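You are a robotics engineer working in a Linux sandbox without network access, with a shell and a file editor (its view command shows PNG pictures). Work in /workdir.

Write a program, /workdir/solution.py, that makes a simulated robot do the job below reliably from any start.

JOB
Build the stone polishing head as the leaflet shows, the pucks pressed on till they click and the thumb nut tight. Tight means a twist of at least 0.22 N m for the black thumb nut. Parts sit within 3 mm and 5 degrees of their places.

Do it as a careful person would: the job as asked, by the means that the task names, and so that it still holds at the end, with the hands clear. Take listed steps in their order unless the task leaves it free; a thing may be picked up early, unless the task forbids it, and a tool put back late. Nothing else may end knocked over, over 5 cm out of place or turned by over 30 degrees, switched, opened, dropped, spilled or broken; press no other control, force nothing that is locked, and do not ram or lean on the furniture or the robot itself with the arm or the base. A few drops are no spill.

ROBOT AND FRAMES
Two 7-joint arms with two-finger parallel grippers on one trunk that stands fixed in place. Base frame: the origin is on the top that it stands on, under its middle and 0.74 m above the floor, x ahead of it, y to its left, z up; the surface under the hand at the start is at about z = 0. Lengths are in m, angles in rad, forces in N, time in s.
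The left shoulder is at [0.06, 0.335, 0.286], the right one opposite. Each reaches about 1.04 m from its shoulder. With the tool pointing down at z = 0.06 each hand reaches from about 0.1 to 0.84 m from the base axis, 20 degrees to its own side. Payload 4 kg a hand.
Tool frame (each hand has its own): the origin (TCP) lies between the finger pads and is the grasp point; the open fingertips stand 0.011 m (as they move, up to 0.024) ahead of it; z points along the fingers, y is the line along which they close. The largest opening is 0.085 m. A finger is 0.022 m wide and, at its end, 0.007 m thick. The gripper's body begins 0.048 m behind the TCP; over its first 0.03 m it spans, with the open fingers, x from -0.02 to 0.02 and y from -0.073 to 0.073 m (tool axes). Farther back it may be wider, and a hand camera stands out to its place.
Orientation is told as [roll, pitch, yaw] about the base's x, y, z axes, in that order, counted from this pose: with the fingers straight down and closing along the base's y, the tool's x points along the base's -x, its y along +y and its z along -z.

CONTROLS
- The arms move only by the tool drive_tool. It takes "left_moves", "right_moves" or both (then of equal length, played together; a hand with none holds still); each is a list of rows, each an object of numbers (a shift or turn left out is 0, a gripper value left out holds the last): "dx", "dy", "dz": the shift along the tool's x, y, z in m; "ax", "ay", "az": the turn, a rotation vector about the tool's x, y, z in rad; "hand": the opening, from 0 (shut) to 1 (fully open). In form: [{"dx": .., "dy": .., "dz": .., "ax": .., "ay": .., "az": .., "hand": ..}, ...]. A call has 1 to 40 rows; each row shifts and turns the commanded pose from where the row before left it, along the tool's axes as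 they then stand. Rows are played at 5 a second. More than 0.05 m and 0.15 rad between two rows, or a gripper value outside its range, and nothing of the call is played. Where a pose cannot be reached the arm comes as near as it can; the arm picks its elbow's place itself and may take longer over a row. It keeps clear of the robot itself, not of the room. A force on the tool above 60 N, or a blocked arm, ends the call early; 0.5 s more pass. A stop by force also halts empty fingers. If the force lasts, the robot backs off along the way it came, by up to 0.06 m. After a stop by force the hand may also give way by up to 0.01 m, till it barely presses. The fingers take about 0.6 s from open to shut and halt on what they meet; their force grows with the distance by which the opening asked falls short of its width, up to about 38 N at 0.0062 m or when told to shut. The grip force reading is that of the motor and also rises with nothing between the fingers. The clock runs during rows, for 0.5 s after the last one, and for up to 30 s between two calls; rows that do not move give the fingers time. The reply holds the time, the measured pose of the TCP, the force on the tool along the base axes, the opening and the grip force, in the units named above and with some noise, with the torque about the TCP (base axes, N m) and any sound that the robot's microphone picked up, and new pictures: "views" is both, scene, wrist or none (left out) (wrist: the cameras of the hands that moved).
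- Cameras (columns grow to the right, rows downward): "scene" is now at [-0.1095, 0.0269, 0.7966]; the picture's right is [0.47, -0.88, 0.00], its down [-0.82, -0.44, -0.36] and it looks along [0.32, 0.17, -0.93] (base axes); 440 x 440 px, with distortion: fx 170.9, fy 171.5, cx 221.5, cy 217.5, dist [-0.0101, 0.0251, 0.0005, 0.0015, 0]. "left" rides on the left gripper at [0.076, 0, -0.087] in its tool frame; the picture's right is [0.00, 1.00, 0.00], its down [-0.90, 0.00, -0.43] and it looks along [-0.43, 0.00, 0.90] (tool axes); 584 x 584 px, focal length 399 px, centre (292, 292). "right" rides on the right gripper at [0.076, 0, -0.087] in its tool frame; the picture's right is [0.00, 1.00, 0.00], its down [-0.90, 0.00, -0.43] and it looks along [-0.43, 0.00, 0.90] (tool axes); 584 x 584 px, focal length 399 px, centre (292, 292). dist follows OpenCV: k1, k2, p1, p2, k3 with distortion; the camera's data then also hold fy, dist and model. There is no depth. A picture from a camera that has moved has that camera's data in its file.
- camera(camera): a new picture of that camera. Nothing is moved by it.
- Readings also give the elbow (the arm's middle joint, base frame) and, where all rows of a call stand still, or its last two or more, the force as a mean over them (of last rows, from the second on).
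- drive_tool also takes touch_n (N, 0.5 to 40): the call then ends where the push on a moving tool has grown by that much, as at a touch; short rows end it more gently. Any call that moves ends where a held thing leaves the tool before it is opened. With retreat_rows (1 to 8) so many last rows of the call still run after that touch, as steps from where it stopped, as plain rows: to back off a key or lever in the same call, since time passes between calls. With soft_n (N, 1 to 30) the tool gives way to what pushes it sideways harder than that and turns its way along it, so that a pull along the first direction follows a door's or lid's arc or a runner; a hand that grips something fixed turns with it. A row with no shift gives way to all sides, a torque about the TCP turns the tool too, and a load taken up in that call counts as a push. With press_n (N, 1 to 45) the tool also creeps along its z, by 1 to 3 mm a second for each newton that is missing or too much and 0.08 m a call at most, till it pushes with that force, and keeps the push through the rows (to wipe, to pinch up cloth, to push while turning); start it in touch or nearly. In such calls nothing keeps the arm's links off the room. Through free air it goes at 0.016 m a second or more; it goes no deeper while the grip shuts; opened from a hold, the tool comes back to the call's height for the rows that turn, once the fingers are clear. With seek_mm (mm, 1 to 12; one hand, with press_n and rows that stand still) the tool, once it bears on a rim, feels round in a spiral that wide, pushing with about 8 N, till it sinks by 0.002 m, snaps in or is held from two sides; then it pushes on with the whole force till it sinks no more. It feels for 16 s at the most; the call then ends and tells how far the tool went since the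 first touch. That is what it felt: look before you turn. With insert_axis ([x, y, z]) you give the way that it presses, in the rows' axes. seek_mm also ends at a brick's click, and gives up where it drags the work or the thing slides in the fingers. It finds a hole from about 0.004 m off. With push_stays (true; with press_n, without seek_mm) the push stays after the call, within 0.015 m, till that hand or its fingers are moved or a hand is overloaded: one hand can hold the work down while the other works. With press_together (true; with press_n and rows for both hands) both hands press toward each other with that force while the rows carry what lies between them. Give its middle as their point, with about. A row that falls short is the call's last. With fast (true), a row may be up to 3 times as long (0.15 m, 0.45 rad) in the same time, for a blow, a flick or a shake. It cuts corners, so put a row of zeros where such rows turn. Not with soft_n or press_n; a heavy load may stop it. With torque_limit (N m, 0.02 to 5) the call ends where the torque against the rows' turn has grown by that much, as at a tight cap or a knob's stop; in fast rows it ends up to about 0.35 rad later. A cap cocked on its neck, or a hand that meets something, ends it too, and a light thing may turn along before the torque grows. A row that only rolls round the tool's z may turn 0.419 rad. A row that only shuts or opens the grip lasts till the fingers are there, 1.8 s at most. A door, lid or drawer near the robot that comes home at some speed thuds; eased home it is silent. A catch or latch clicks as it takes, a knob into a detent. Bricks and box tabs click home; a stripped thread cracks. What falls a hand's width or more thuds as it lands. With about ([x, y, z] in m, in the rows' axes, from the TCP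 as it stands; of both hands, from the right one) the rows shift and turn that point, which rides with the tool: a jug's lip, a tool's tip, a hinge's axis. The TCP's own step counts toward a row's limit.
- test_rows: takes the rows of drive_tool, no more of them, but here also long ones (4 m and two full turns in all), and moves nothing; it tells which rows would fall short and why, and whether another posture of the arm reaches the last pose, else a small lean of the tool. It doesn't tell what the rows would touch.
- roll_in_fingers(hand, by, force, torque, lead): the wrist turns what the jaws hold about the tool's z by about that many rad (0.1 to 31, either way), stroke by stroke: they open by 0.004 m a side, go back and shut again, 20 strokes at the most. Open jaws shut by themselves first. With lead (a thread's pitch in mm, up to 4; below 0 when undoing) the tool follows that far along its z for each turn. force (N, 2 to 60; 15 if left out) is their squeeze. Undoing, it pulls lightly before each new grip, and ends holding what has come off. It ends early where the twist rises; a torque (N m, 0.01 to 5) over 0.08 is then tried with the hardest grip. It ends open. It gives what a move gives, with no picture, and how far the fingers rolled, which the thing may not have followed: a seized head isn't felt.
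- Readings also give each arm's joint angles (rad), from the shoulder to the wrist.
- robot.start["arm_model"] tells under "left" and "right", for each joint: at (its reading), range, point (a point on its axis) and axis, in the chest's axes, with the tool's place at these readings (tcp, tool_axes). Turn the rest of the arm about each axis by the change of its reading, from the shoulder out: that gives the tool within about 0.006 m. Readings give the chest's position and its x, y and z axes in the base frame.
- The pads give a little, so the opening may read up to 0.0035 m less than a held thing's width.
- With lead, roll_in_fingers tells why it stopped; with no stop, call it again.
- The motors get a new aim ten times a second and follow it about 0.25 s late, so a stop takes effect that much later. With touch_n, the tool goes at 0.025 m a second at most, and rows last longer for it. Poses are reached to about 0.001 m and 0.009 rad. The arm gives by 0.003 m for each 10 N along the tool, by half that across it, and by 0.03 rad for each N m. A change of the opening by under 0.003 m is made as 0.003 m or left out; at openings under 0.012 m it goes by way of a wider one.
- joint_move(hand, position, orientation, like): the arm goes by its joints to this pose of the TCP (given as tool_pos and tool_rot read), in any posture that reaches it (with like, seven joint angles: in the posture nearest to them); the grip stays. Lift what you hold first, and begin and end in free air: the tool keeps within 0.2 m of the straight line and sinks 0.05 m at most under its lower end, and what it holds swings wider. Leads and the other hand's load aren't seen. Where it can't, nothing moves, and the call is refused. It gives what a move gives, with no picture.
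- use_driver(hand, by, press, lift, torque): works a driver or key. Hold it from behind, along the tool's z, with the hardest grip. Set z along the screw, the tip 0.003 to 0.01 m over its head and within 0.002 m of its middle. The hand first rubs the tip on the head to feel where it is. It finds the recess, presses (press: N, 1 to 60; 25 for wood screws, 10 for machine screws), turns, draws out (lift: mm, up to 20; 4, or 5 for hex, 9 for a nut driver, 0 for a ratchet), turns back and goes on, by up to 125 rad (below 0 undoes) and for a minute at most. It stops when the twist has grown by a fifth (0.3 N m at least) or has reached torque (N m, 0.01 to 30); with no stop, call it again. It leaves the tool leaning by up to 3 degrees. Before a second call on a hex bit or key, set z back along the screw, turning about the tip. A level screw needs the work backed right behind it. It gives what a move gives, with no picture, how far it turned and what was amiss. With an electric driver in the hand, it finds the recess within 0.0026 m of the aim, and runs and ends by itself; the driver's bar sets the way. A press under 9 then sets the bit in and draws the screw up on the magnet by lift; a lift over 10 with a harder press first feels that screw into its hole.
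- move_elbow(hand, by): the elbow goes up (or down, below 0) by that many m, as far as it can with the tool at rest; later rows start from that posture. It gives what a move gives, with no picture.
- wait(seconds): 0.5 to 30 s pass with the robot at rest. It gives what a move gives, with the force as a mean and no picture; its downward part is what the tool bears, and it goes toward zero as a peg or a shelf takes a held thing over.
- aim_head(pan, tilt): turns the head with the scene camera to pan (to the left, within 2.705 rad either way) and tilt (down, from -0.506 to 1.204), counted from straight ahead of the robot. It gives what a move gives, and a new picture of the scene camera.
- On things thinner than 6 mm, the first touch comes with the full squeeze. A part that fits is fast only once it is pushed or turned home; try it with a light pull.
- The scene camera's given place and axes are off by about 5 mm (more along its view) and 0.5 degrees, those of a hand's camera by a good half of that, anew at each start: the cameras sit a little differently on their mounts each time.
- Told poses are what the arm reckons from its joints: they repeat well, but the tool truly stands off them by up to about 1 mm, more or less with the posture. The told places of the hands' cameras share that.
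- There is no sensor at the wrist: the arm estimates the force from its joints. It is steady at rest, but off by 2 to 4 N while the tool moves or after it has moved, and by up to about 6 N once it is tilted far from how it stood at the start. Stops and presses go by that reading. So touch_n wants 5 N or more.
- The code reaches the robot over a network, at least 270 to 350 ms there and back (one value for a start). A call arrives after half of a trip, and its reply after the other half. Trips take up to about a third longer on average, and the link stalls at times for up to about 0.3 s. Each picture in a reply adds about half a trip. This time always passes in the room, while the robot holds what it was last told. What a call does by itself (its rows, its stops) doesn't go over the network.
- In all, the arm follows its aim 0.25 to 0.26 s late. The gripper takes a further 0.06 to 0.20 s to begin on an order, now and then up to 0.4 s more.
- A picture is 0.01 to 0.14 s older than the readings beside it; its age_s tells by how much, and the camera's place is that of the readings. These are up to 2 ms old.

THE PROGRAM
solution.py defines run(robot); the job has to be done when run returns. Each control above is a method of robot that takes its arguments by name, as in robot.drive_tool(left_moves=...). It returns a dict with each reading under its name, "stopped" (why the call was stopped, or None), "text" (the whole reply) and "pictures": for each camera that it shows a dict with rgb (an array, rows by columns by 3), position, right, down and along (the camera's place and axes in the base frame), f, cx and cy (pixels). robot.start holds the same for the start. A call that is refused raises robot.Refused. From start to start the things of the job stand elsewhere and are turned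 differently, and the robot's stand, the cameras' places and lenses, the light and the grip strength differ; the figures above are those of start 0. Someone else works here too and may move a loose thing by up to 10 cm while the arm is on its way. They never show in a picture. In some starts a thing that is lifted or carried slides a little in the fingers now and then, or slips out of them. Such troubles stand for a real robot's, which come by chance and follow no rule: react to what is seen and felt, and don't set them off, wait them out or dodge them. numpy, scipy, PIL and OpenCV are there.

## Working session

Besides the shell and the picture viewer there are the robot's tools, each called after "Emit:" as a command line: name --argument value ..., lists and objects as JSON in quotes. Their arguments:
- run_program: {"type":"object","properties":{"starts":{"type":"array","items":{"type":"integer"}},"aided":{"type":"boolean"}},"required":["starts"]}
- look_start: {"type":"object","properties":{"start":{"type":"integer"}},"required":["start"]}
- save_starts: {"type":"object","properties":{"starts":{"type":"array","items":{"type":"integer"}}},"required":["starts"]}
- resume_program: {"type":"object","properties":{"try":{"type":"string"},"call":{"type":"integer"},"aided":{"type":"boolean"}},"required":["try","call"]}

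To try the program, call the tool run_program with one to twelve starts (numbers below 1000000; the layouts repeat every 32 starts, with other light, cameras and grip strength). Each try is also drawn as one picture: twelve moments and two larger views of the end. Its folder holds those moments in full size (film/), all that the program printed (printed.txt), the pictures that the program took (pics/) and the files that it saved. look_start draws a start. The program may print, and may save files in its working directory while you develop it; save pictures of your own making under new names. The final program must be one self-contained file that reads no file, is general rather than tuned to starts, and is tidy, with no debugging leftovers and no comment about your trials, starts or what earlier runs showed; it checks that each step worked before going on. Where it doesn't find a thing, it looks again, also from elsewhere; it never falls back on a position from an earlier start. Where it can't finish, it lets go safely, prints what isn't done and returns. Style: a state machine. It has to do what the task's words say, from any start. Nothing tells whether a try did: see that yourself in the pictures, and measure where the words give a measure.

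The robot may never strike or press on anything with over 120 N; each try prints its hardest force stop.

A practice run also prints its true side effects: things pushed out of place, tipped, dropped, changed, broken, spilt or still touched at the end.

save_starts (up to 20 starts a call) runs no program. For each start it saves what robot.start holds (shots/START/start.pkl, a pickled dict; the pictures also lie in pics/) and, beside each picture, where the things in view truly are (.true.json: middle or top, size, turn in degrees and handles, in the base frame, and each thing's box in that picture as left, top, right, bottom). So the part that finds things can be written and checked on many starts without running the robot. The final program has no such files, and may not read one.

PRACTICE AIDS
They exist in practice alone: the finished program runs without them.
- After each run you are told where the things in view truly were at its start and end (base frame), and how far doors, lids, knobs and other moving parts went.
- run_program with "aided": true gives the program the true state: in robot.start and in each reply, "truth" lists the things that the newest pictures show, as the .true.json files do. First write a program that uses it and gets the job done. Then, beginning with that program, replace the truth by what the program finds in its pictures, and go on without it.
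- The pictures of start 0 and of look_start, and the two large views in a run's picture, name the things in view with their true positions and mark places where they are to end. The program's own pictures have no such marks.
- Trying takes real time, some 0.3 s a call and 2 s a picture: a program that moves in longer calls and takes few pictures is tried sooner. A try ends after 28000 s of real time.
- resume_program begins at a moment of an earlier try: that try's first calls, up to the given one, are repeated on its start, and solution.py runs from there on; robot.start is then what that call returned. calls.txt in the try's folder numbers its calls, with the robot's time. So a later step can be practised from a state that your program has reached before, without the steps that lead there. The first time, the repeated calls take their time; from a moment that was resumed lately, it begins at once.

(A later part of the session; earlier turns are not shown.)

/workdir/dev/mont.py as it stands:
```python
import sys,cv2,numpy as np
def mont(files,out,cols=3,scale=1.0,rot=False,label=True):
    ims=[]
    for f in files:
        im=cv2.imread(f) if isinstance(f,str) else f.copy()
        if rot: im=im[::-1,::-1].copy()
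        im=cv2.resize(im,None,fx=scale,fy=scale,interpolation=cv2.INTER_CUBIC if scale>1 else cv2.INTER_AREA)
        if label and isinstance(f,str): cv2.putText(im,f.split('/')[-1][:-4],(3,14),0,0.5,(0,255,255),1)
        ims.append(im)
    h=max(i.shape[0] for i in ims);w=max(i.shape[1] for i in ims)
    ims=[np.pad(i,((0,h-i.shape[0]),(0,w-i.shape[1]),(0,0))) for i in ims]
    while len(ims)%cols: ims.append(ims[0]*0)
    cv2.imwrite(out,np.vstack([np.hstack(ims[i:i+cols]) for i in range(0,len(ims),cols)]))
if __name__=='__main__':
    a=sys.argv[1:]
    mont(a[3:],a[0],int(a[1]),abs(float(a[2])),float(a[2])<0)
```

Emit:
run_program --starts '[0]' --aided true

```text
start 0: the program ran to its end; ended at 124 s after 89 calls; force stops 0; side effects: pressed on wally- with the arm or base; picture: runs/005_start0/film.png
truly, at the start (base frame, m): drive disc middle [0.3, 0.25, 0.022], turned -89.0 degrees; red cushion ring middle [0.405, 0.015, 0.005], turned 39.0 degrees; red cushion ring middle [0.094, 0.154, 0.005], turned 42.0 degrees; red cushion ring middle [0.218, -0.132, 0.005], turned 33.0 degrees; blue brush block middle [0.462, -0.109, 0.017], turned 128.0 degrees; blue brush block middle [0.096, 0.004, 0.017], turned 57.0 degrees; blue brush block middle [0.581, -0.152, 0.017], turned -154.0 degrees; brass clamp washer middle [0.37, -0.198, 0.005], turned -111.0 degrees; yellow splash ring middle [0.283, 0.508, 0.014], turned -82.0 degrees; green polishing puck middle [0.182, -0.014, 0.011], turned 93.0 degrees; green polishing puck middle [0.499, -0.005, 0.011], turned -142.0 degrees; green polishing puck middle [0.282, 0.015, 0.011], turned -166.0 degrees; black thumb nut middle [0.066, -0.127, 0.008], turned 76.0 degrees; polishing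 head leaflet middle [0.614, 0.303, 0.133], turned -71.0 degrees; blue lens middle [0.364, -0.425, 0.013], turned -90.0 degrees; white reflector middle [0.292, -0.425, 0.015], turned -90.0 degrees
truly, at the end (base frame, m): drive disc middle [0.3, 0.25, 0.022], turned -89.0 degrees; red cushion ring middle [0.405, 0.015, 0.005], turned 39.0 degrees; red cushion ring middle [0.094, 0.154, 0.005], turned 42.0 degrees; red cushion ring middle [0.218, -0.132, 0.005], turned 33.0 degrees; blue brush block middle [0.462, -0.109, 0.017], turned 128.0 degrees; blue brush block middle [0.096, 0.004, 0.017], turned 57.0 degrees; blue brush block middle [0.581, -0.152, 0.017], turned -154.0 degrees; brass clamp washer middle [0.37, -0.198, 0.005], turned -111.0 degrees; yellow splash ring middle [0.283, 0.508, 0.014], turned -82.0 degrees; green polishing puck middle [0.182, -0.014, 0.011], turned 93.0 degrees; green polishing puck middle [0.499, -0.005, 0.011], turned -142.0 degrees; green polishing puck middle [0.282, 0.015, 0.011], turned -166.0 degrees; black thumb nut middle [0.066, -0.127, 0.008], turned 76.0 degrees; polishing head leaflet middle [0.614, 0.303, 0.133], turned -71.0 degrees; green lamp board middle [0.22, -0.425, 0.012], turned -90.0 degrees; white reflector middle [0.292, -0.425, 0.015], turned -90.0 degrees
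o right [ 0.3536 -0.198   0.1069] err [ 0.0132 -0.0004 -0.0149] [-0.     0.154  0.004] None [0.344, 0.386, -0.347, 2.525, 1.808, 0.384, 0.738] 102.5
go right [ 0.3536 -0.198   0.0569] err [0.012  0.0003 0.0341] [-0.005  0.144  0.003] None [0.19, 0.436, -0.576, 2.529, 1.784, 0.508, 0.742] 103.7
go right [ 0.3536 -0.198   0.1369] err [ 0.0003 -0.0005 -0.0002] [ 0.007 -0.004  0.002] None [-0.368, 0.517, -1.063, 2.14, 0.621, 0.827, 2.063] 106.7
go right [ 0.529 -0.005  0.12 ] err [ 0.0012 -0.0007 -0.0011] [-0.005  0.007 -0.005] None [0.208, 0.955, -0.846, 1.267, 0.705, 1.227, 2.066] 108.9
go right [ 0.529 -0.005  0.05 ] err [-0.0007  0.0005  0.0004] [ 0.002 -0.007  0.005] None [0.22, 1.031, -0.791, 1.351, 0.771, 1.07, 2.014] 110.2
go right [ 0.4826 -0.005   0.1069] err [ 0.0003 -0.0007  0.0002] [ 0.002  0.004 -0.006] None [0.688, 0.639, -0.302, 1.936, 1.304, 0.637, 1.117] 112.6
go right [ 0.4826 -0.005   0.0569] err [ 0.0002  0.0007 -0.0005] [0.002 0.004 0.001] None [0.74, 0.744, -0.23, 1.963, 1.503, 0.579, 0.894] 113.9
go right [ 0.4826 -0.005   0.1369] err [-0.0008  0.0003  0.0003] [ 0.    -0.006  0.   ] None [0.211, 0.846, -0.846, 1.426, 0.663, 1.161, 1.988] 116.5
go right [ 0.096 -0.127  0.12 ] err [-0.0001  0.0006  0.001 ] [ 0.     0.    -0.002] None [0.475, 0.272, -1.068, 2.478, 0.447, 0.576, 1.229] 120.4
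go right [ 0.096 -0.127  0.05 ] err [0.0008 0.0003 0.0388] [-0.001  0.005  0.003] None [0.565, 0.454, -1.052, 2.529, 0.834, 0.532, 0.813] 122.8
clock: 122.8
left_tool_pos: [0.3309, 0.2959, 0.184]
left_tool_rot: [0.024, -0.014, -0.072]
left_ft_force: [-0.8, 1.0, 0.2]
left_torque: [-0.23, -0.12, -0.16]
left_grip_width: 0.0851
left_finger_force: 0.2
left_joint angles: [-0.796, 1.079, -1.96, 2.197, 0.97, 1.588, 1.714]
left_elbow: [0.3081, 0.6031, 0.49]
right_tool_pos: [0.0968, -0.1267, 0.0888]
right_tool_rot: [-0.001, 0.005, 0.003]
right_ft_force: [-0.7, 0.4, -1.4]
right_torque: [0.09, -0.1, -0.08]
right_grip_width: 0.0851
right_finger_force: 0.0
right_joint angles: [0.565, 0.454, -1.052, 2.529, 0.834, 0.532, 0.813]
right_elbow: [0.2161, -0.2411, 0.666]
right hand out of reach, approached as far as the arm can: row 1 (row 1: joint 4 at its end (1 is at the shoulder); short by 0.003 m and 0.0 rad)
right joints allow a turn about the tool's z of: [4.189, -2.967]
chest position: [0.0003, -0.0, 0.2858]
chest axes: [[1.0, 0.0, 0.0], [0.0, 1.0, 0.0], [0.0, 0.0, 1.0]]
head pan, tilt: [0.489, 1.201]
hardest press of base, trunk or arm so far: 163 N
stops so far: 3
```

```bash
cd /workdir; cut -c1-900 runs/005_start0/printed.txt | head -62
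```

```text
[{'name': 'drive disc', 'centre': [0.3, 0.25, 0.022], 'size': [0.216, 0.216, 0.043], 'yaw': -89.0, 'tilt': 0, 'foot_top_z': [0.0, 0.043]}, {'name': 'red cushion ring', 'centre': [0.405, 0.015, 0.005], 'size': [0.044, 0.044, 0.01], 'yaw': 39.0, 'tilt': 0, 'foot_top_z': [0.0, 0.01]}]
go left [0.33 0.25 0.2 ] err [-0.0003  0.0005 -0.0003] [-0.    -0.002 -0.002] None [-0.204, 0.112, -0.527, 2.147, 0.072, 0.899, 2.779] 1.5
(0, 0, 0) [0.3301, 0.2503, 0.2] [0.0, 0.0, -0.002] [1.0, -1.9, 0.0] 2.6
(0, 0, 0) [0.3301, 0.2503, 0.2001] [0.0, 0.0, -0.002] [1.0, -1.9, -0.1] 3.6
(0.001, 0, 0) [0.3291, 0.2498, 0.2002] [0.0, 0.0, -0.002] [2.1, -1.8, -0.7] 4.7
(0.001, 0, 0) [0.3278, 0.2502, 0.2001] [0.0, 0.0, 0.0] [0.7, -2.9, -0.3] 5.7
(0.001, 0, 0) [0.3264, 0.2502, 0.1998] [0.0, 0.0, -0.002] [0.1, -2.3, 0.7] 6.8
(-0.001, 0, 0) [0.3279, 0.2496, 0.2] [0.0, 0.0, -0.002] [-0.7, -1.5, -0.6] 7.8
(-0.001, 0, 0) [0.3287, 0.2502, 0.1999] [0.0, 0.0, -0.002] [-1.6, 0.6, -0.9] 8.9
(-0.001, 0, 0) [0.3305, 0.2498, 0.2] [0.0, 0.0, -0.002] [-2.0, -0.6, -1.6] 10.0
(0, 0.0005, 0) [0.3298, 0.2506, 0.1998] [0.0, 0.0, -0.002] [-1.0, -1.9, 0.6] 11.0
(0, 0.0005, 0) [0.3298, 0.2506, 0.1998] [0.0, 0.0, -0.002] [-1.1, -1.9, 0.7] 12.1
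(0, -0.0005, 0) [0.3298, 0.2506, 0.1998] [0.0, 0.0, -0.002] [-1.0, -2.0, 0.6] 13.1
(0, -0.0005, 0) [0.3301, 0.2496, 0.1998] [0.0, 0.0, -0.002] [-1.1, -1.0, -0.9] 14.2
(0, 0, 0.01) [0.3295, 0.2494, 0.1902] [0.0, 0.002, -0.002] [-0.6, -0.9, 1.4] 15.3
(0, 0, -0.01) [0.3305, 0.2499, 0.2005] [0.0, -0.002, -0.002] [-0.7, -0.8, 0.1] 16.3
(0, 0, 0) [0.3303, 0.25, 0.2] [0.0, 0.0, -0.002] [-0.7, -0.9, 0.2] 17.4
{'stopped': None, 'text': 'left hand would fall short: row 1, 2 (row 1: joint 4, 7 at its end (1 is at the shoulder); short by 0.17 m and 0.0 rad; no clear posture reaches the last pose from here)', 'left hand would fall short': 'row 1, 2 (row 1: joint 4, 7 at its end (1 is at the shoulder); short by 0.17 m and 0.0 rad; no clear posture reaches the last pose from here)', 'truth': [{'name': 'drive disc', 'centre': [0.3, 0.25, 0.022], 'size': [0.216, 0.216, 0.043], 'yaw': -89.0, 'tilt': 0, 'foot_top_z': [0.0, 0.043]}, {'name': 'red cushion ring', 'centre': [0.405, 0.015, 0.005], 'size': [0.044, 0.044, 0.01], 'yaw': 39.0, 'tilt': 0, 'foot_top_z': [0.0, 0.01]}, {'name': 'red cushion ring', 'centre': [0.094, 0.154, 0.005], 'size': [0.044, 0.044, 0.01], 'yaw': 42.0, 'tilt': 0, 'foot_top_z': [0.0, 0.01]}, {'name': 'red cushion ring', 'centre': [0.218, -0.132, 0.005], 'size': [0.044, 0.044, 0.01
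{'stopped': None, 'text': 'every row is in reach', 'every row is in reach': '', 'truth': [{'name': 'drive disc', 'centre': [0.3, 0.25, 0.022], 'size': [0.216, 0.216, 0.043], 'yaw': -89.0, 'tilt': 0, 'foot_top_z': [0.0, 0.043]}, {'name': 'red cushion ring', 'centre': [0.405, 0.015, 0.005], 'size': [0.044, 0.044, 0.01], 'yaw': 39.0, 'tilt': 0, 'foot_top_z': [0.0, 0.01]}, {'name': 'red cushion ring', 'centre': [0.094, 0.154, 0.005], 'size': [0.044, 0.044, 0.01], 'yaw': 42.0, 'tilt': 0, 'foot_top_z': [0.0, 0.01]}, {'name': 'red cushion ring', 'centre': [0.218, -0.132, 0.005], 'size': [0.044, 0.044, 0.01], 'yaw': 33.0, 'tilt': 0, 'foot_top_z': [0.0, 0.01]}, {'name': 'blue brush block', 'centre': [0.462, -0.109, 0.017], 'size': [0.075, 0.028, 0.034], 'yaw': 128.0, 'tilt': 0, 'foot_top_z': [0.0, 0.034]}, {'name': 'blue brush block', 'centre': [0.096, 0.004, 0.017], 'size': [0.075, 0.028, 0.034]
go left [0.29 0.25 0.13] err [-0.0005 -0.0007 -0.0003] [ 0.     0.    -0.002] None [-0.12, 0.202, -0.52, 2.375, 0.18, 0.597, 2.602] 19.6
go left [0.28  0.25  0.075] err [0.0007 0.0007 0.0005] [0.    0.    0.009] None [0.038, 0.363, -0.374, 2.484, 0.391, 0.342, 2.372] 21.3
go left [0.293  0.2428 0.13  ] err [-0.0003 -0.0004  0.0002] [-0.001  0.001  0.001] None [0.084, 0.192, -0.307, 2.365, 0.099, 0.597, 1.873] 24.4
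go left [0.2861 0.2357 0.075 ] err [-0.0005  0.0004 -0.0005] [-0.001  0.001 -0.002] None [0.206, 0.361, -0.227, 2.459, 0.239, 0.339, 1.7] 26.2
go left [0.3003 0.24   0.13  ] err [ 0.     -0.0006  0.0001] [ 0.005 -0.002 -0.005] None [0.283, 0.192, -0.093, 2.349, 0.042, 0.602, 1.14] 29.0
go left [0.3006 0.23   0.075 ] err [ 0.0004  0.0006 -0.0002] [-0.002 -0.002 -0.003] None [0.36, 0.367, -0.031, 2.419, 0.033, 0.354, 1.124] 30.8
go left [0.3074 0.2432 0.13  ] err [-0.0004  0.0001  0.0003] [-0.001 -0.004  0.007] None [0.496, 0.194, 0.187, 2.347, -0.063, 0.602, 0.475] 33.6
go left [0.3147 0.2365 0.075 ] err [-0.     -0.0002 -0.0005] [0.001 0.006 0.   ] None [0.454, 0.38, 0.134, 2.384, -0.134, 0.387, 0.539] 35.4
go left [0.31   0.2496 0.13  ] err [-0.0003  0.      0.0003] [0.    0.002 0.   ] None [0.634, 0.202, 0.382, 2.347, -0.131, 0.613, -0.108] 38.0
go left [0.32   0.2492 0.075 ] err [ 0.0003  0.0003 -0.0006] [ 0.002 -0.005 -0.004] None [0.525, 0.384, 0.286, 2.395, -0.278, 0.386, 0.044] 39.8
go left [0.33 0.25 0.2 ] err [-0.0002 -0.0004  0.0011] [-0.003  0.002  0.001] None [0.302, 0.082, 0.024, 2.155, -0.007, 0.904, 1.367] 43.8
go left [0.33 0.25 0.2 ] err [ 0.0002 -0.0003 -0.0003] [-0.003 -0.004 -0.003] None [0.185, 0.086, -0.105, 2.159, 0.01, 0.894, 2.848] 47.1
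go left [0.293  0.2572 0.13  ] err [ 0.0002 -0.0001  0.0006] [ 0.003 -0.     0.001] None [-0.581, 0.346, -1.08, 2.361, 0.503, 0.677, 3.063] 49.7
go left [0.2861 0.2643 0.075 ] err [-0.0005 -0.      0.0002] [0.001 0.001 0.003] None [-0.367, 0.482, -0.843, 2.47, 0.838, 0.485, 2.747] 51.7
go left [0.3003 0.26   0.13  ] err [ 0.0001  0.0003 -0.0006] [-0.004 -0.002  0.001] None [-0.674, 1.068, -1.806, 2.347, 1.054, 1.375, 3.058] 54.6
go left [0.3006 0.27   0.075 ] err [-0.0001 -0.0001 -0.0004] [-0.002  0.     0.001] None [-0.634, 1.22, -1.693, 2.428, 1.248, 1.384, 2.953] 56.4
go left [0.3059 0.2581 0.13  ] err [-0.0031  0.0034 -0.0164] [ 0.003 -0.002  0.179] None [-0.374, 1.609, -2.232, 2.37, 1.087, 2.047, 3.06] 58.8
go left [0.3118 0.2662 0.075 ] err [-0.0089 -0.0048  0.0375] [ 0.005 -0.001  0.179] None [-0.372, 1.609, -2.229, 2.37, 1.089, 2.047, 3.058] 60.4
go left [0.33 0.25 0.2 ] err [-0.0005 -0.0005  0.0006] [ 0.003 -0.003 -0.004] None [-0.675, 1.018, -1.939, 2.135, 0.922, 1.553, 1.588] 65.0
go left [0.3   0.508 0.15 ] err [ 0.0237 -0.2174  0.0401] [ 0.007 -0.007 -0.023] stopped in row 3 (left hand): the arm was blocked (upper arm on something outside); the commanded pose is now the measured one [-0.799, 1.066, -1.983, 2.196, 0.939, 1.58, 1.66] 67.2
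go left [0.39  0.508 0.06 ] err [-0.0596 -0.201   0.1197] [ 0.023 -0.011 -0.044] stopped in row 2 (left hand): the arm was blocked (upper arm on something outside); the commanded pose is now the measured one [-0.829, 1.096, -1.962, 2.206, 0.979, 1.592, 1.71] 69.0
go left [0.35 0.5  0.25] err [-0.0191 -0.204  -0.0659] [ 0.025 -0.015 -0.071] stopped in row 2 (left hand): the arm was blocked (upper arm on something outside); the commanded pose is now the measured one [-0.794, 1.079, -1.96, 2.197, 0.97, 1.588, 1.712] 71.6
go right [0.435 0.015 0.12 ] err [ 0.0003 -0.0013  0.0009] [-0.    -0.003 -0.002] None [0.251, 0.846, -0.885, 1.536, 0.71, 1.101, 1.838] 74.8
go right [0.435 0.015 0.05 ] err [-0.001   0.0008 -0.0001] [-0.002 -0.002 -0.   ] None [0.293, 0.944, -0.805, 1.592, 0.796, 0.96, 1.772] 76.0
go right [0.3886 0.015  0.1069] err [ 0.0009 -0.0003 -0.0009] [ 0.003  0.006 -0.003] None [0.864, 0.602, -0.36, 2.046, 1.295, 0.738, 0.897] 79.2
go right [0.3886 0.015  0.0569] err [0.0007 0.0002 0.0008] [ 0.    -0.003  0.005] None [0.918, 0.716, -0.295, 2.075, 1.485, 0.702, 0.679] 81.3
go right [0.3886 0.015  0.1369] err [-0.0006  0.0006  0.0001] [-0.002 -0.003  0.002] None [0.281, 0.764, -0.899, 1.637, 0.668, 1.073, 1.766] 84.6
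go right [ 0.492 -0.109  0.12 ] err [-0.0009 -0.0006 -0.0008] [ 0.004  0.002 -0.005] None [-0.052, 0.81, -0.897, 1.628, 0.703, 1.056, 2.08] 86.5
go right [ 0.492 -0.109  0.05 ] err [ 0.0004  0.0002 -0.0002] [-0.004  0.005  0.003] None [-0.002, 0.915, -0.808, 1.674, 0.801, 0.925, 2.018] 87.9
go right [ 0.4356 -0.1294  0.1175] err [-0.0002 -0.0002  0.0001] [-0.001 -0.002 -0.001] None [-0.293, 0.581, -0.915, 2.396, 2.185, 0.386, 1.271] 91.2
go right [ 0.4356 -0.1294  0.0675] err [-0.0006 -0.0001 -0.0003] [ 0.001  0.001 -0.   ] None [-0.267, 0.819, -0.93, 2.435, 2.365, 0.634, 1.171] 92.6
go right [ 0.4356 -0.1294  0.1475] err [0.0001 0.0004 0.0002] [ 0.002 -0.002  0.   ] None [-0.101, 0.646, -0.908, 1.799, 0.602, 0.997, 2.091] 96.5
go right [ 0.4   -0.198  0.12 ] err [ 0.0006 -0.0011  0.    ] [ 0.    -0.005  0.   ] None [-0.278, 0.588, -0.913, 2.033, 0.641, 0.827, 2.133] 98.0
go right [ 0.4   -0.198  0.05 ] err [-0.001   0.0009  0.0002] [-0.002  0.003 -0.002] None [-0.148, 0.714, -0.745, 2.096, 0.817, 0.654, 1.977] 99.4
go right [ 0.3536 -0.198   0.1069] err [ 0.0132 -0.0004 -0.0149] [-0.     0.154  0.004] None [0.344, 0.386, -0.347, 2.525, 1.808, 0.384, 0.738] 102.5
go right [ 0.3536 -0.198   0.0569] err [0.012  0.0003 0.0341] [-0.005  0.144  0.003] None [0.19, 0.436, -0.576, 2.529, 1.784, 0.508, 0.742] 103.7
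go right [ 0.3536 -0.198   0.1369] err [ 0.0003 -0.0005 -0.0002] [ 0.007 -0.004  0.002] None [-0.368, 0.517, -1.063, 2.14, 0.621, 0.827, 2.063] 106.7
go right [ 0.529 -0.005  0.12 ] err [ 0.0012 -0.0007 -0.0011] [-0.005  0.007 -0.005] None [0.208, 0.955, -0.846, 1.267, 0.705, 1.227, 2.066] 108.9
go right [ 0.529 -0.005  0.05 ] err [-0.0007  0.0005  0.0004] [ 0.002 -0.007  0.005] None [0.22, 1.031, -0.791, 1.351, 0.771, 1.07, 2.014] 110.2
go right [ 0.4826 -0.005   0.1069] err [ 0.0003 -0.0007  0.0002] [ 0.002  0.004 -0.006] None [0.688, 0.639, -0.302, 1.936, 1.304, 0.637, 1.117] 112.6
go right [ 0.4826 -0.005   0.0569] err [ 0.0002  0.0007 -0.0005] [0.002 0.004 0.001] None [0.74, 0.744, -0.23, 1.963, 1.503, 0.579, 0.894] 113.9
go right [ 0.4826 -0.005   0.1369] err [-0.0008  0.0003  0.0003] [ 0.    -0.006  0.   ] None [0.211, 0.846, -0.846, 1.426, 0.663, 1.161, 1.988] 116.5
go right [ 0.096 -0.127  0.12 ] err [-0.0001  0.0006  0.001 ] [ 0.     0.    -0.002] None [0.475, 0.272, -1.068, 2.478, 0.447, 0.576, 1.229] 120.4
```

View /workdir/runs/005_start0/film.png

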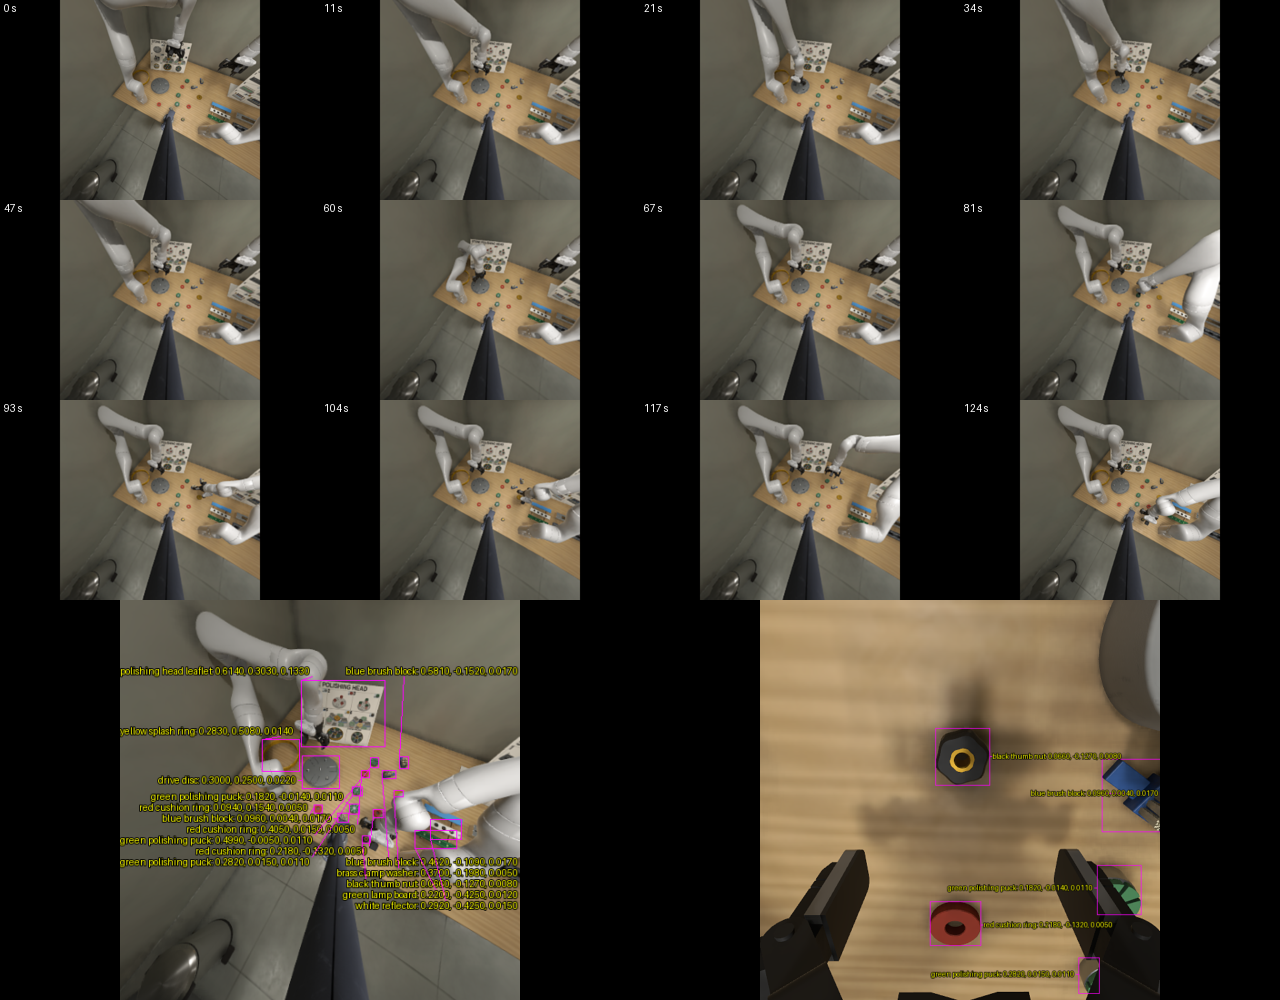

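```bash
cd /workdir/runs/005_start0; python3 - <<'E'
import sys;sys.path.insert(0,'../../dev')
from mont import mont
import cv2,pickle,numpy as np
C=dict(red=[0.405,0.015,.005],brush=[0.462,-0.109,.017],washer=[0.37,-0.198,.005],puck=[0.499,-0.005,.011],nut=[0.066,-0.127,.008])
ims=[]
for k in '01':
  for n,c in C.items():
    try:p,_=pickle.load(open(n+k+'.pkl','rb'))
    except: continue
    d=np.array(c)-p['position'];u=p['cx']+p['f']*d@p['right']/(d@p['along']);v=p['cy']+p['f']*d@p['down']/(d@p['along'])
    s=260 if n=='brush' else 190
    im=cv2.getRectSubPix(p['rgb'][...,::-1].copy(),(s,s),(u,v))[::-1,::-1]
    ims.append(cv2.resize(im,(390,390),interpolation=cv2.INTER_CUBIC))
mont(ims,'../../dev/m.png',5)
E
```

```text
(no output)
```

View /workdir/dev/m.png

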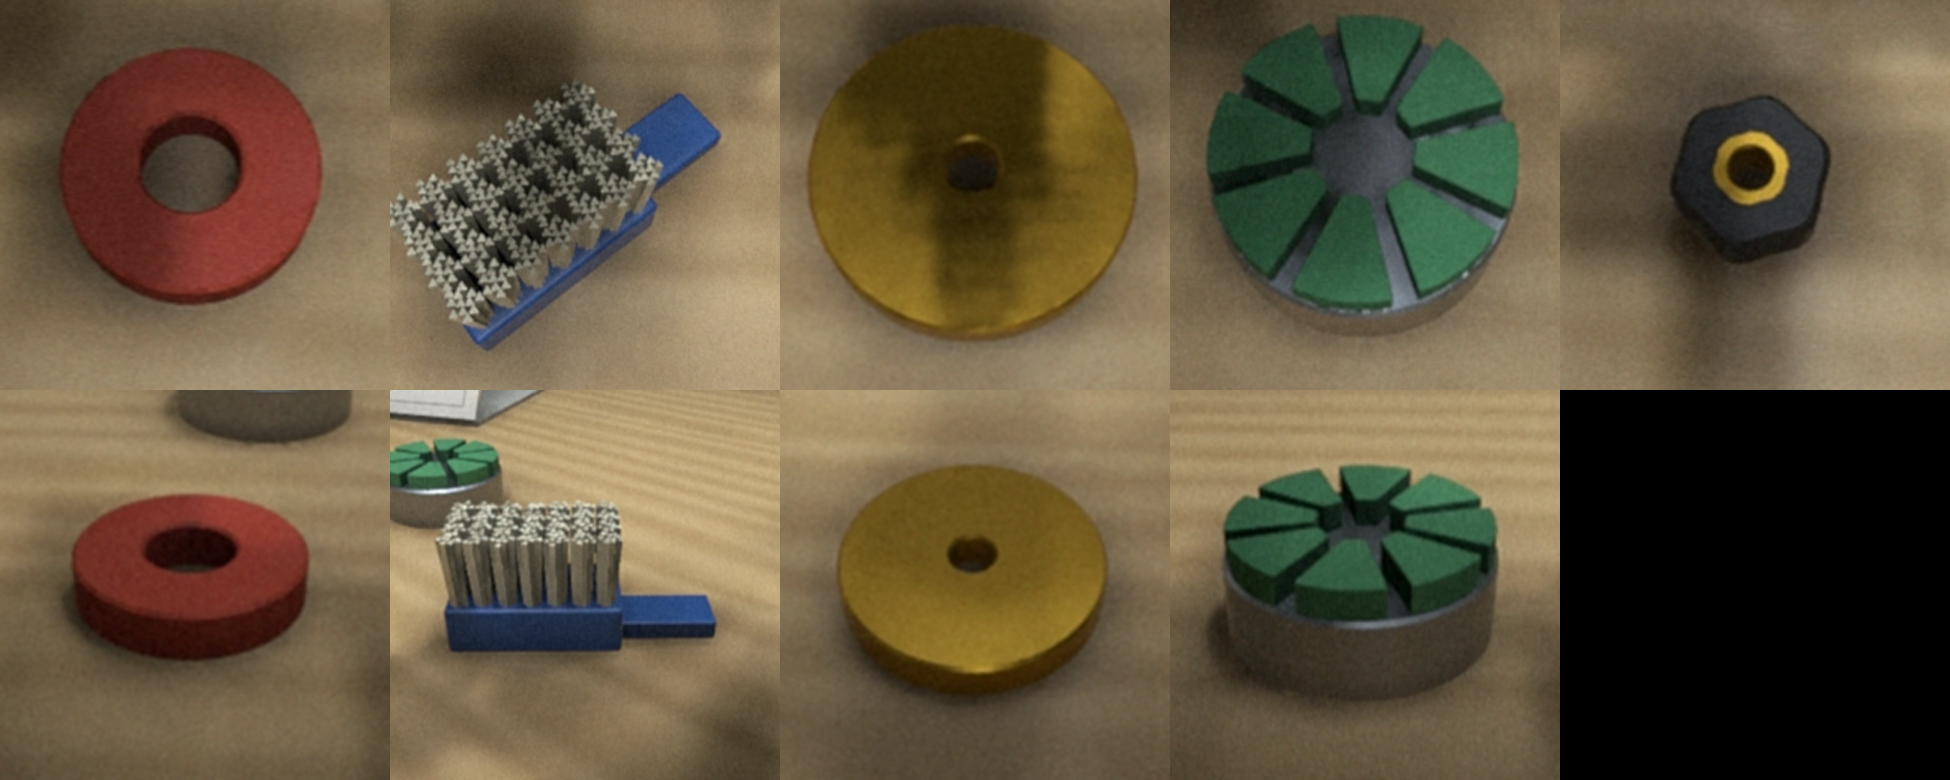

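```bash
cd /workdir/runs/005_start0; python3 - <<'E'
import sys;sys.path.insert(0,'../../dev')
from mont import mont
import cv2,pickle,numpy as np
a=cv2.imread('disc1.png')[::-1,::-1]; b=cv2.imread('../004_start0/disc1.png')[::-1,::-1]
mont([cv2.resize(a,None,fx=1.6,fy=1.6,interpolation=cv2.INTER_CUBIC),cv2.resize(b[228:540,200:512],None,fx=3,fy=3,interpolation=cv2.INTER_CUBIC)],'../../dev/m.png',2)
E
```

```text
(no output)
```

View /workdir/dev/m.png

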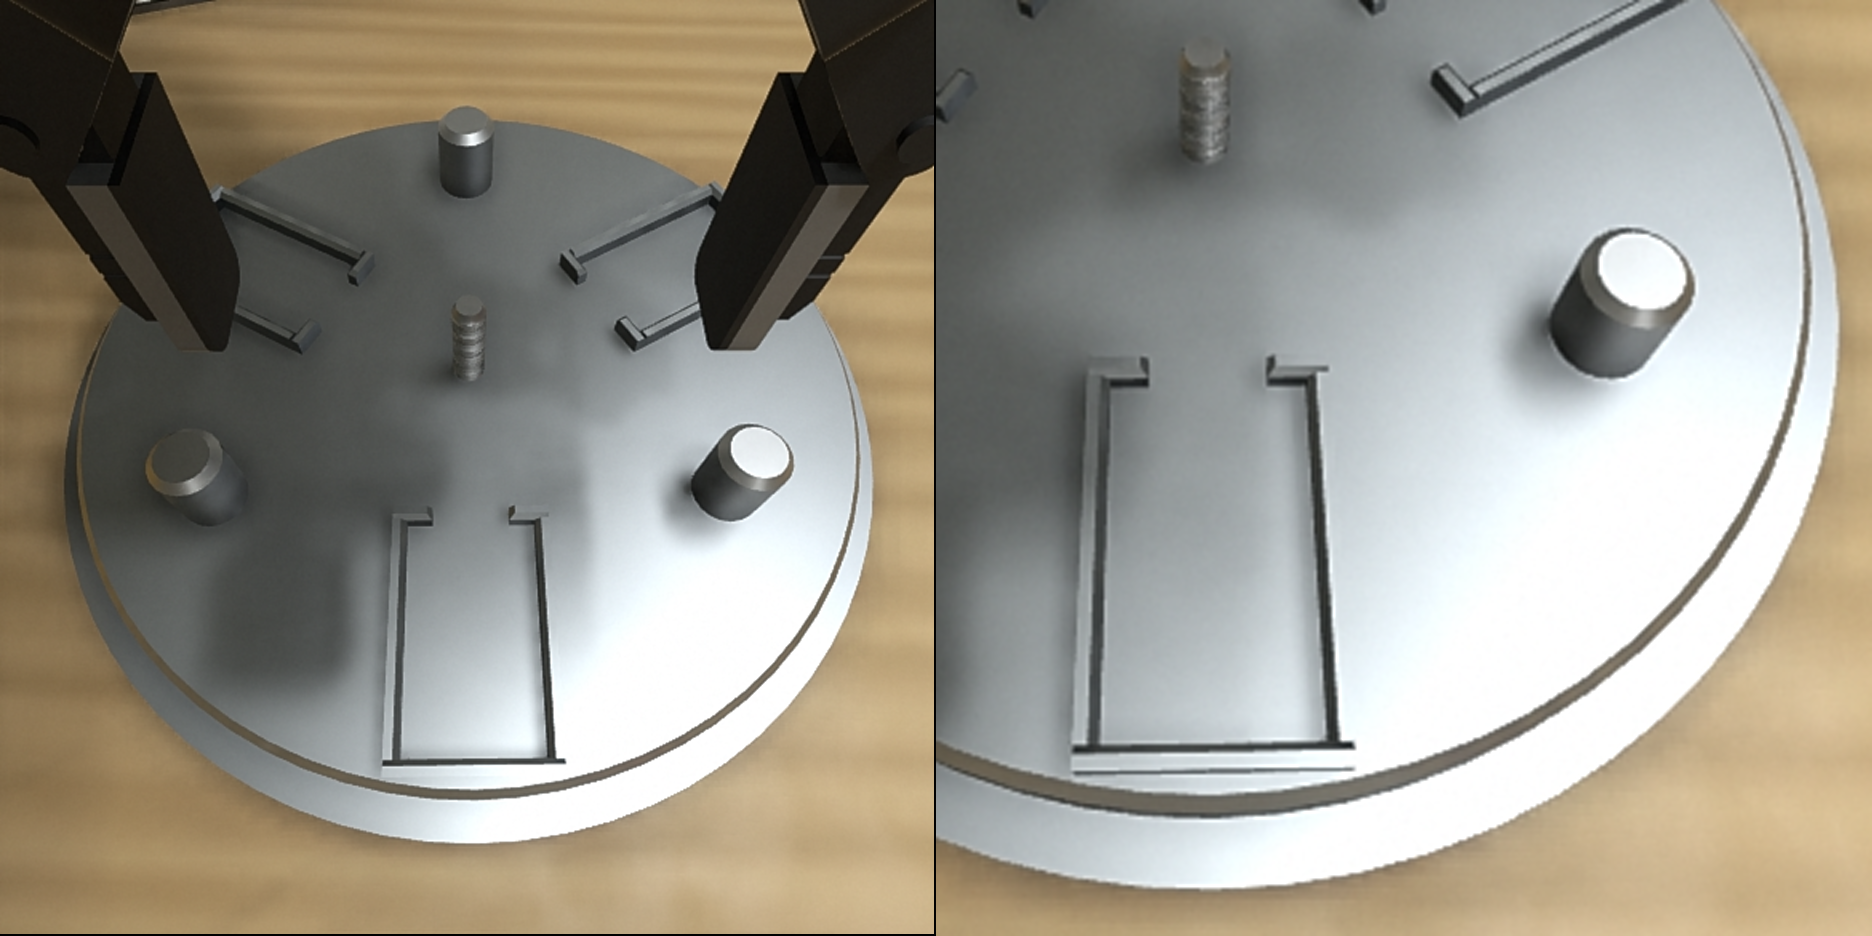

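```bash
cd /workdir; cat > dev/geo.py <<'E'
import sys,pickle,numpy as np,cv2
from scipy.spatial.transform import Rotation as Rot
from scipy.optimize import least_squares
from scipy.ndimage import map_coordinates, gaussian_filter1d
class V:
    def __init__(s,p):
        s.rgb=p['rgb'];s.p=np.array(p['position']);A=np.array([p['right'],p['down'],p['along']]).T
        u,_,vt=np.linalg.svd(A);s.A=u@vt;s.f=p['f'];s.c=np.array([p['cx'],p['cy']])-0.5
    def cam(s,m): return s.p+s.A@m[:3], s.A@Rot.from_rotvec(m[3:6]).as_matrix()
    def proj(s,P,m):
        p,A=s.cam(m);q=(P-p)@A
        return q[...,:2]/q[...,2:]*s.f*(1+m[6])+s.c
    def back(s,uv,z,m):
        p,A=s.cam(m);d=A@np.r_[(np.array(uv)-s.c)/s.f/(1+m[6]),1];return p+d*(z-p[2])/d[2]
def load(f): return V(pickle.load(open(f,'rb'))[0])
def tri(vs,uvs,m):
    M=np.zeros((3,3));b=np.zeros(3)
    for v,uv in zip(vs,uvs):
        p,A=v.cam(m);d=A@np.r_[(np.array(uv)-v.c)/v.f/(1+m[6]),1];d/=np.linalg.norm(d);Q=np.eye(3)-np.outer(d,d);M+=Q;b+=Q@p
    return np.linalg.solve(M,b)
def search(v,uv,n,L):
    t=np.arange(-L-1,L+1.01,0.25)
    pts=uv[:,None]+n[:,None]*t[None,:,None]
    pr=np.stack([map_coordinates(v.rgb[...,c].astype(float),[pts[...,1],pts[...,0]],order=1,mode='nearest') for c in range(3)],-1)
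    g=np.linalg.norm(gaussian_filter1d(pr,2,axis=1,order=1),axis=-1)*4
    g[:,:4]=0;g[:,-4:]=0
    k=g.argmax(1);i=np.arange(len(k));a,b,c=g[i,k-1],g[i,k],g[i,np.minimum(k+1,len(t)-1)]
    ok=(a>0)&(c>0)&(b>6)
    return t[k]+0.25*0.5*(a-c)/(a-2*b+c-1e-9),ok,b
def fingers(uv):
    u=np.abs(uv[:,0]-292);return (uv[:,1]>355)&(u>130)|(uv<3).any(1)|(uv>580).any(1)
E
cat > dev/fitdisc.py <<'E'
from geo import *
vs=[load(f'../runs/005_start0/disc{k}.pkl') for k in range(14)]+[load(f'../runs/004_start0/disc{k}.pkl') for k in range(2)]
names=['x','y','yaw','r1','z1','r2','z2','Rp','rp','zp','rs','zs','r3','z3','rq','zq']
x=np.array([.3,.25,np.radians(1),.108,.006,.1,.018,.07,.006,.038,.003,.043,.1015,.0165,.008,.036]+[0]*7,float)
# rough start from hand-picked points
m=np.zeros(7)
a,b=vs[1],vs[14]
f1=lambda u,v:(583-(u+.5)/1.6+.5,583-(v+.5)/1.6+.5); f2=lambda u,v:(583-(u-642+.5)/1.1+.5,583-(v+.5)/1.1+.5)
for p,q in [((469,305),(964,316)),((467,122),(961,152)),((180,456),(823,397)),((760,451),(1104,396)),((400,759),(935,513)),((547,758),(998,512))]:
    print(tri([a,b],[f1(*p),f2(*q)],m))
def circ(c,r,z,n):
    a=np.linspace(0,2*np.pi,n,endpoint=False);return np.c_[c[0]+r*np.cos(a),c[1]+r*np.sin(a),np.full(n,z)],np.c_[-np.sin(a),np.cos(a),0*a]
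def model(x):
    g=dict(zip(names,x));c=x[:2]
    L=[circ(c,g['r1'],g['z1'],90),circ(c,g['r2'],g['z2'],90),circ(c,g['rs'],g['zs'],12)]
    for k in range(3):
        a=g['yaw']+k*2*np.pi/3;L.append(circ(c+g['Rp']*np.array([np.cos(a),np.sin(a)]),g['rp'],g['zp'],20))
    return np.vstack([l[0] for l in L]),np.vstack([l[1] for l in L]),np.concatenate([[i]*len(l[0]) for i,l in enumerate(L)])
import cv2
def draw(x,ks,out):
    from mont import mont
    ims=[]
    for k in ks:
        im=cv2.resize(vs[k].rgb[...,::-1],None,fx=1.6,fy=1.6,interpolation=cv2.INTER_CUBIC)
        for u in vs[k].proj(model(x)[0],x[-7:]): cv2.circle(im,tuple(np.round(((u+.5)*1.6-.5)*16).astype(int)),12,(0,0,255),-1,shift=4)
        ims.append(im[::-1,::-1])
    mont(ims,out,2)
if __name__=='__main__':
    draw(x,[1,8],'m.png')
E
cd dev; python3 fitdisc.py
```

```text
[0.30115345 0.25002583 0.04573611]
[0.37207208 0.25124042 0.04000566]
[0.26542588 0.31203597 0.03864273]
[0.26655024 0.1885052  0.0404457 ]
[0.20628137 0.26369262 0.01903386]
[0.2066611  0.23342319 0.01837648]
```

View /workdir/dev/m.png

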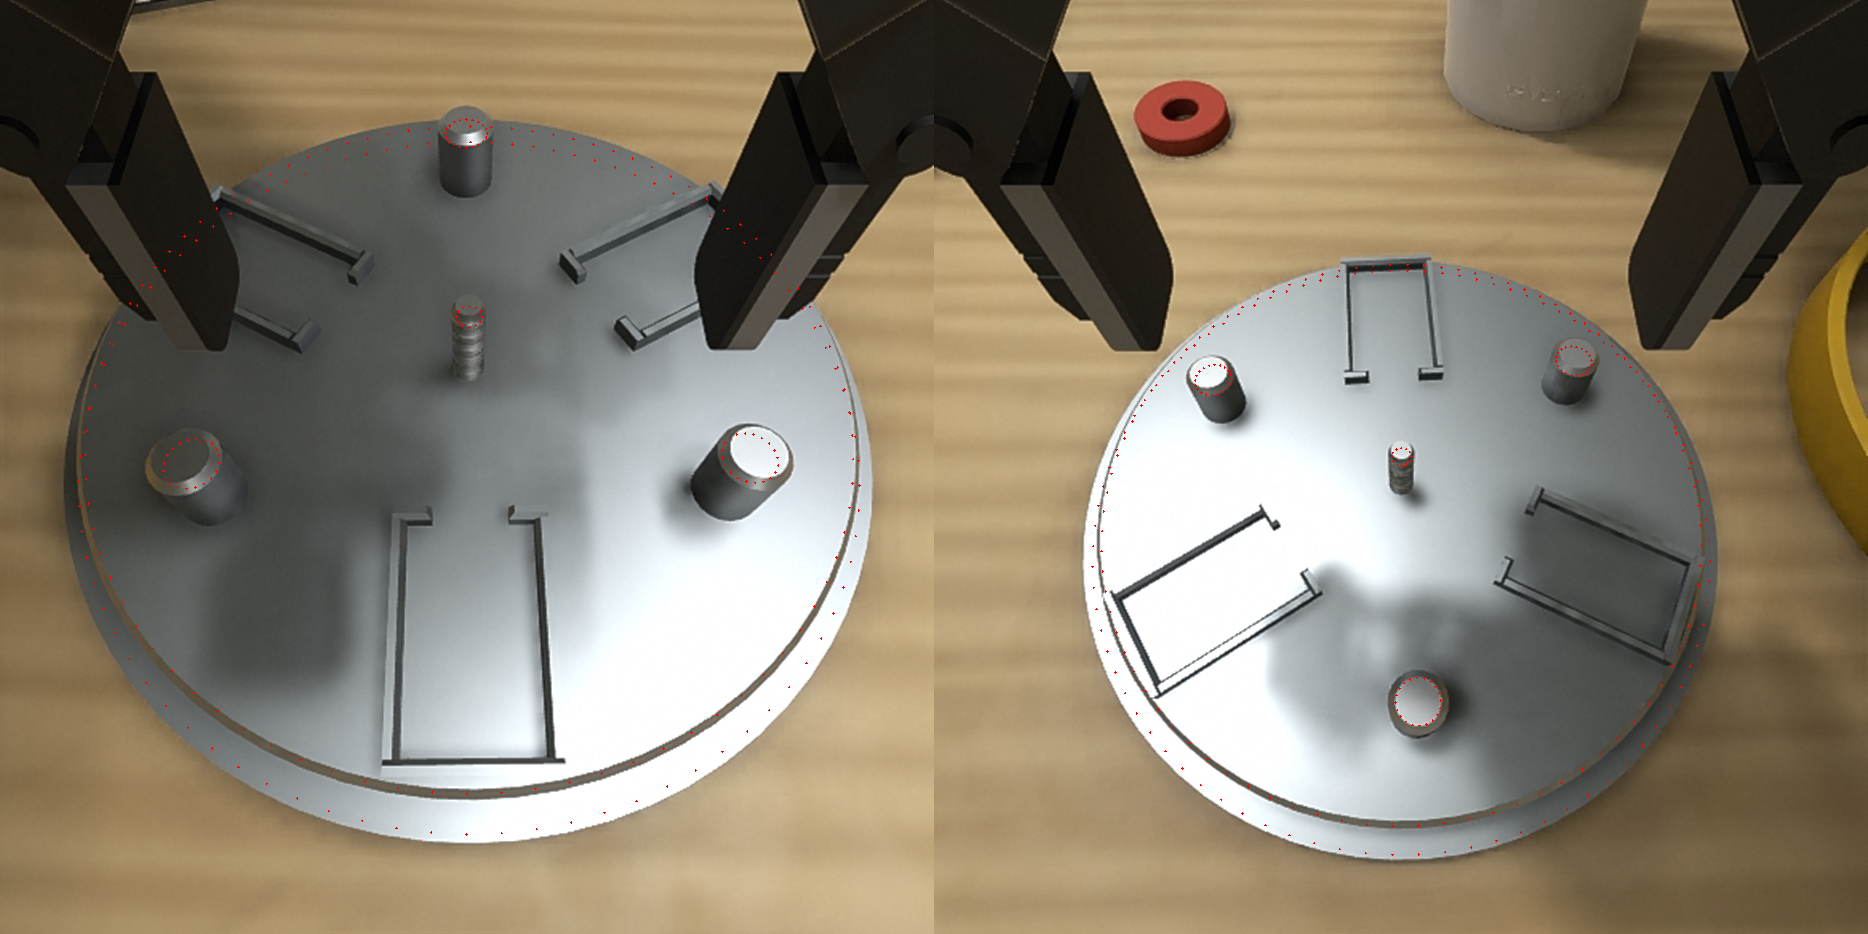

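```bash
cd /workdir/dev; cat > fitdisc2.py <<'E'
from fitdisc import *
x[names.index('zp')]=0.0375;x[names.index('z1')]=0.004;x[names.index('r2')]=0.0995;x[names.index('z2')]=0.016;x[names.index('Rp')]=0.0705
x[-7:]=[0,0,0.0025,0,0,0,0]
for L in (8,6,4,3,2,2,1.5,1.5,1.5):
    obs=[]
    P,T,lab=model(x)
    for v in vs:
        uv=v.proj(P,x[-7:]);t=v.proj(P+T*1e-4,x[-7:])-uv;n=np.c_[-t[:,1],t[:,0]];n/=np.linalg.norm(n,axis=1)[:,None]
        d,ok,g=search(v,uv,n,L);ok&=~fingers(uv)
        c,_=v.cam(x[-7:]);rad=(P-np.r_[x[:2],0])[:,:2];rad/=np.linalg.norm(rad,axis=1)[:,None]
        slope=((c-P)[:,:2]*rad).sum(1)/(c-P)[:,2]
        ok&=~((lab==0)&((slope<-0.4)|(slope>0.0)))&~((lab==1)&(slope<-0.6))
        if L>3: ok&=lab!=1
        obs.append((uv+n*d[:,None],n,ok))
    x0=x.copy()
    def res(x):
        P=model(x)[0]
        return np.concatenate([((v.proj(P,x[-7:])-e)*n).sum(1)[ok] for v,(e,n,ok) in zip(vs,obs)]+[[(x[11]-.043)*1e5,(x[3]-.108)*1e5],(x-x0)*30])
    r=least_squares(res,x,loss='cauchy',f_scale=max(0.5,L/4),x_scale=0.001);x=r.x
    print(L,np.median(abs(r.fun)),len(r.fun))
print({n:round(a*1000,2) for n,a in zip(names,x)},np.round(x[-7:]*1000,2))
np.save('x0.npy',x)
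for v,(e,n,ok) in zip(vs,obs):
    P=model(x)[0]
    f=lambda d:((v.proj(P+np.r_[d],x[-7:])-e)*n).sum(1)[ok]
    q=least_squares(f,np.zeros(3),loss='cauchy',f_scale=.5,x_scale=.001);print(np.round(q.x*1000,2),round(np.median(abs(q.fun)),2),end=' | ')
# ortho views
from mont import mont
def ortho(v,z,c,yaw,w,h,res=0.0001):
    a,b=np.meshgrid(np.arange(w[0],w[1],res),np.arange(h[0],h[1],res));u=np.array([np.cos(yaw),np.sin(yaw)]);n=np.array([-u[1],u[0]])
    P=np.stack([c[0]+a*u[0]+b*n[0],c[1]+a*u[1]+b*n[1],0*a+z],-1);uv=v.proj(P,x[-7:]).astype('f4')
    im=cv2.remap(v.rgb[...,::-1].copy(),uv[...,0],uv[...,1],cv2.INTER_CUBIC)
    for t in np.arange(np.ceil(w[0]*1000),w[1]*1000): 
        X=int((t/1000-w[0])/res);cv2.line(im,(X,0),(X,14 if t%5==0 else 6),(0,0,255))
        if t%10==0: cv2.putText(im,str(int(t)),(X-8,26),0,.4,(0,0,255))
    for t in np.arange(np.ceil(h[0]*1000),h[1]*1000): 
        X=int((t/1000-h[0])/res);cv2.line(im,(0,X),(14 if t%5==0 else 6,X),(0,0,255))
    return im
g=dict(zip(names,x))
mont([ortho(vs[k],g['z2']+dz,x[:2],x[2]+np.pi,(0.035,0.115),(-0.022,0.022)) for k in (1,9) for dz in (0,0.003)],'m.png',2)
E
python3 fitdisc2.py
```

```text
[0.30115345 0.25002583 0.04573611]
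[0.37207208 0.25124042 0.04000566]
[0.26542588 0.31203597 0.03864273]
[0.26655024 0.1885052  0.0404457 ]
[0.20628137 0.26369262 0.01903386]
[0.2066611  0.23342319 0.01837648]
8 0.6203965287270018 1512
6 0.37792919702962846 1495
4 0.3115613484359191 1468
3 0.37943685248586545 2174
2 0.33315892945481773 2166
2 0.3143616424293686 2174
1.5 0.2884914922476418 2139
1.5 0.28419111643132366 2132
1.5 0.2835933693305556 2134
{'x': np.float64(299.78), 'y': np.float64(250.19), 'yaw': np.float64(15.02), 'r1': np.float64(108.0), 'z1': np.float64(6.87), 'r2': np.float64(99.88), 'z2': np.float64(15.82), 'Rp': np.float64(69.99), 'rp': np.float64(6.03), 'zp': np.float64(37.87), 'rs': np.float64(3.03), 'zs': np.float64(43.0), 'r3': np.float64(101.5), 'z3': np.float64(16.5), 'rq': np.float64(8.0), 'zq': np.float64(36.0)} [ 0.26 -1.94  5.15 -1.95 -2.06  1.27  0.1 ]
[ 0.27 -0.21 -0.01] 0.18 | [-0.05 -0.05 -0.07] 0.18 | [0.04 0.   0.25] 0.15 | [ 0.14 -0.16  0.13] 0.14 | [ 0.04 -0.   -0.11] 0.1 | [-0.    0.12  0.  ] 0.14 | [0.19 0.   0.02] 0.16 | [-0.23 -0.08  0.05] 0.17 | [-0.2  -0.12 -0.06] 0.15 | [ 0.   -0.37  0.18] 0.2 | [-0.14  0.16 -0.01] 0.17 | [-0.08  0.06 -0.04] 0.16 | [0.17 0.09 0.02] 0.15 | [ 0.01  0.03 -0.02] 0.16 | [-0.06 -0.12  0.08] 0.12 | [ 0.28  0.05 -0.17] 0.19 | 
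```

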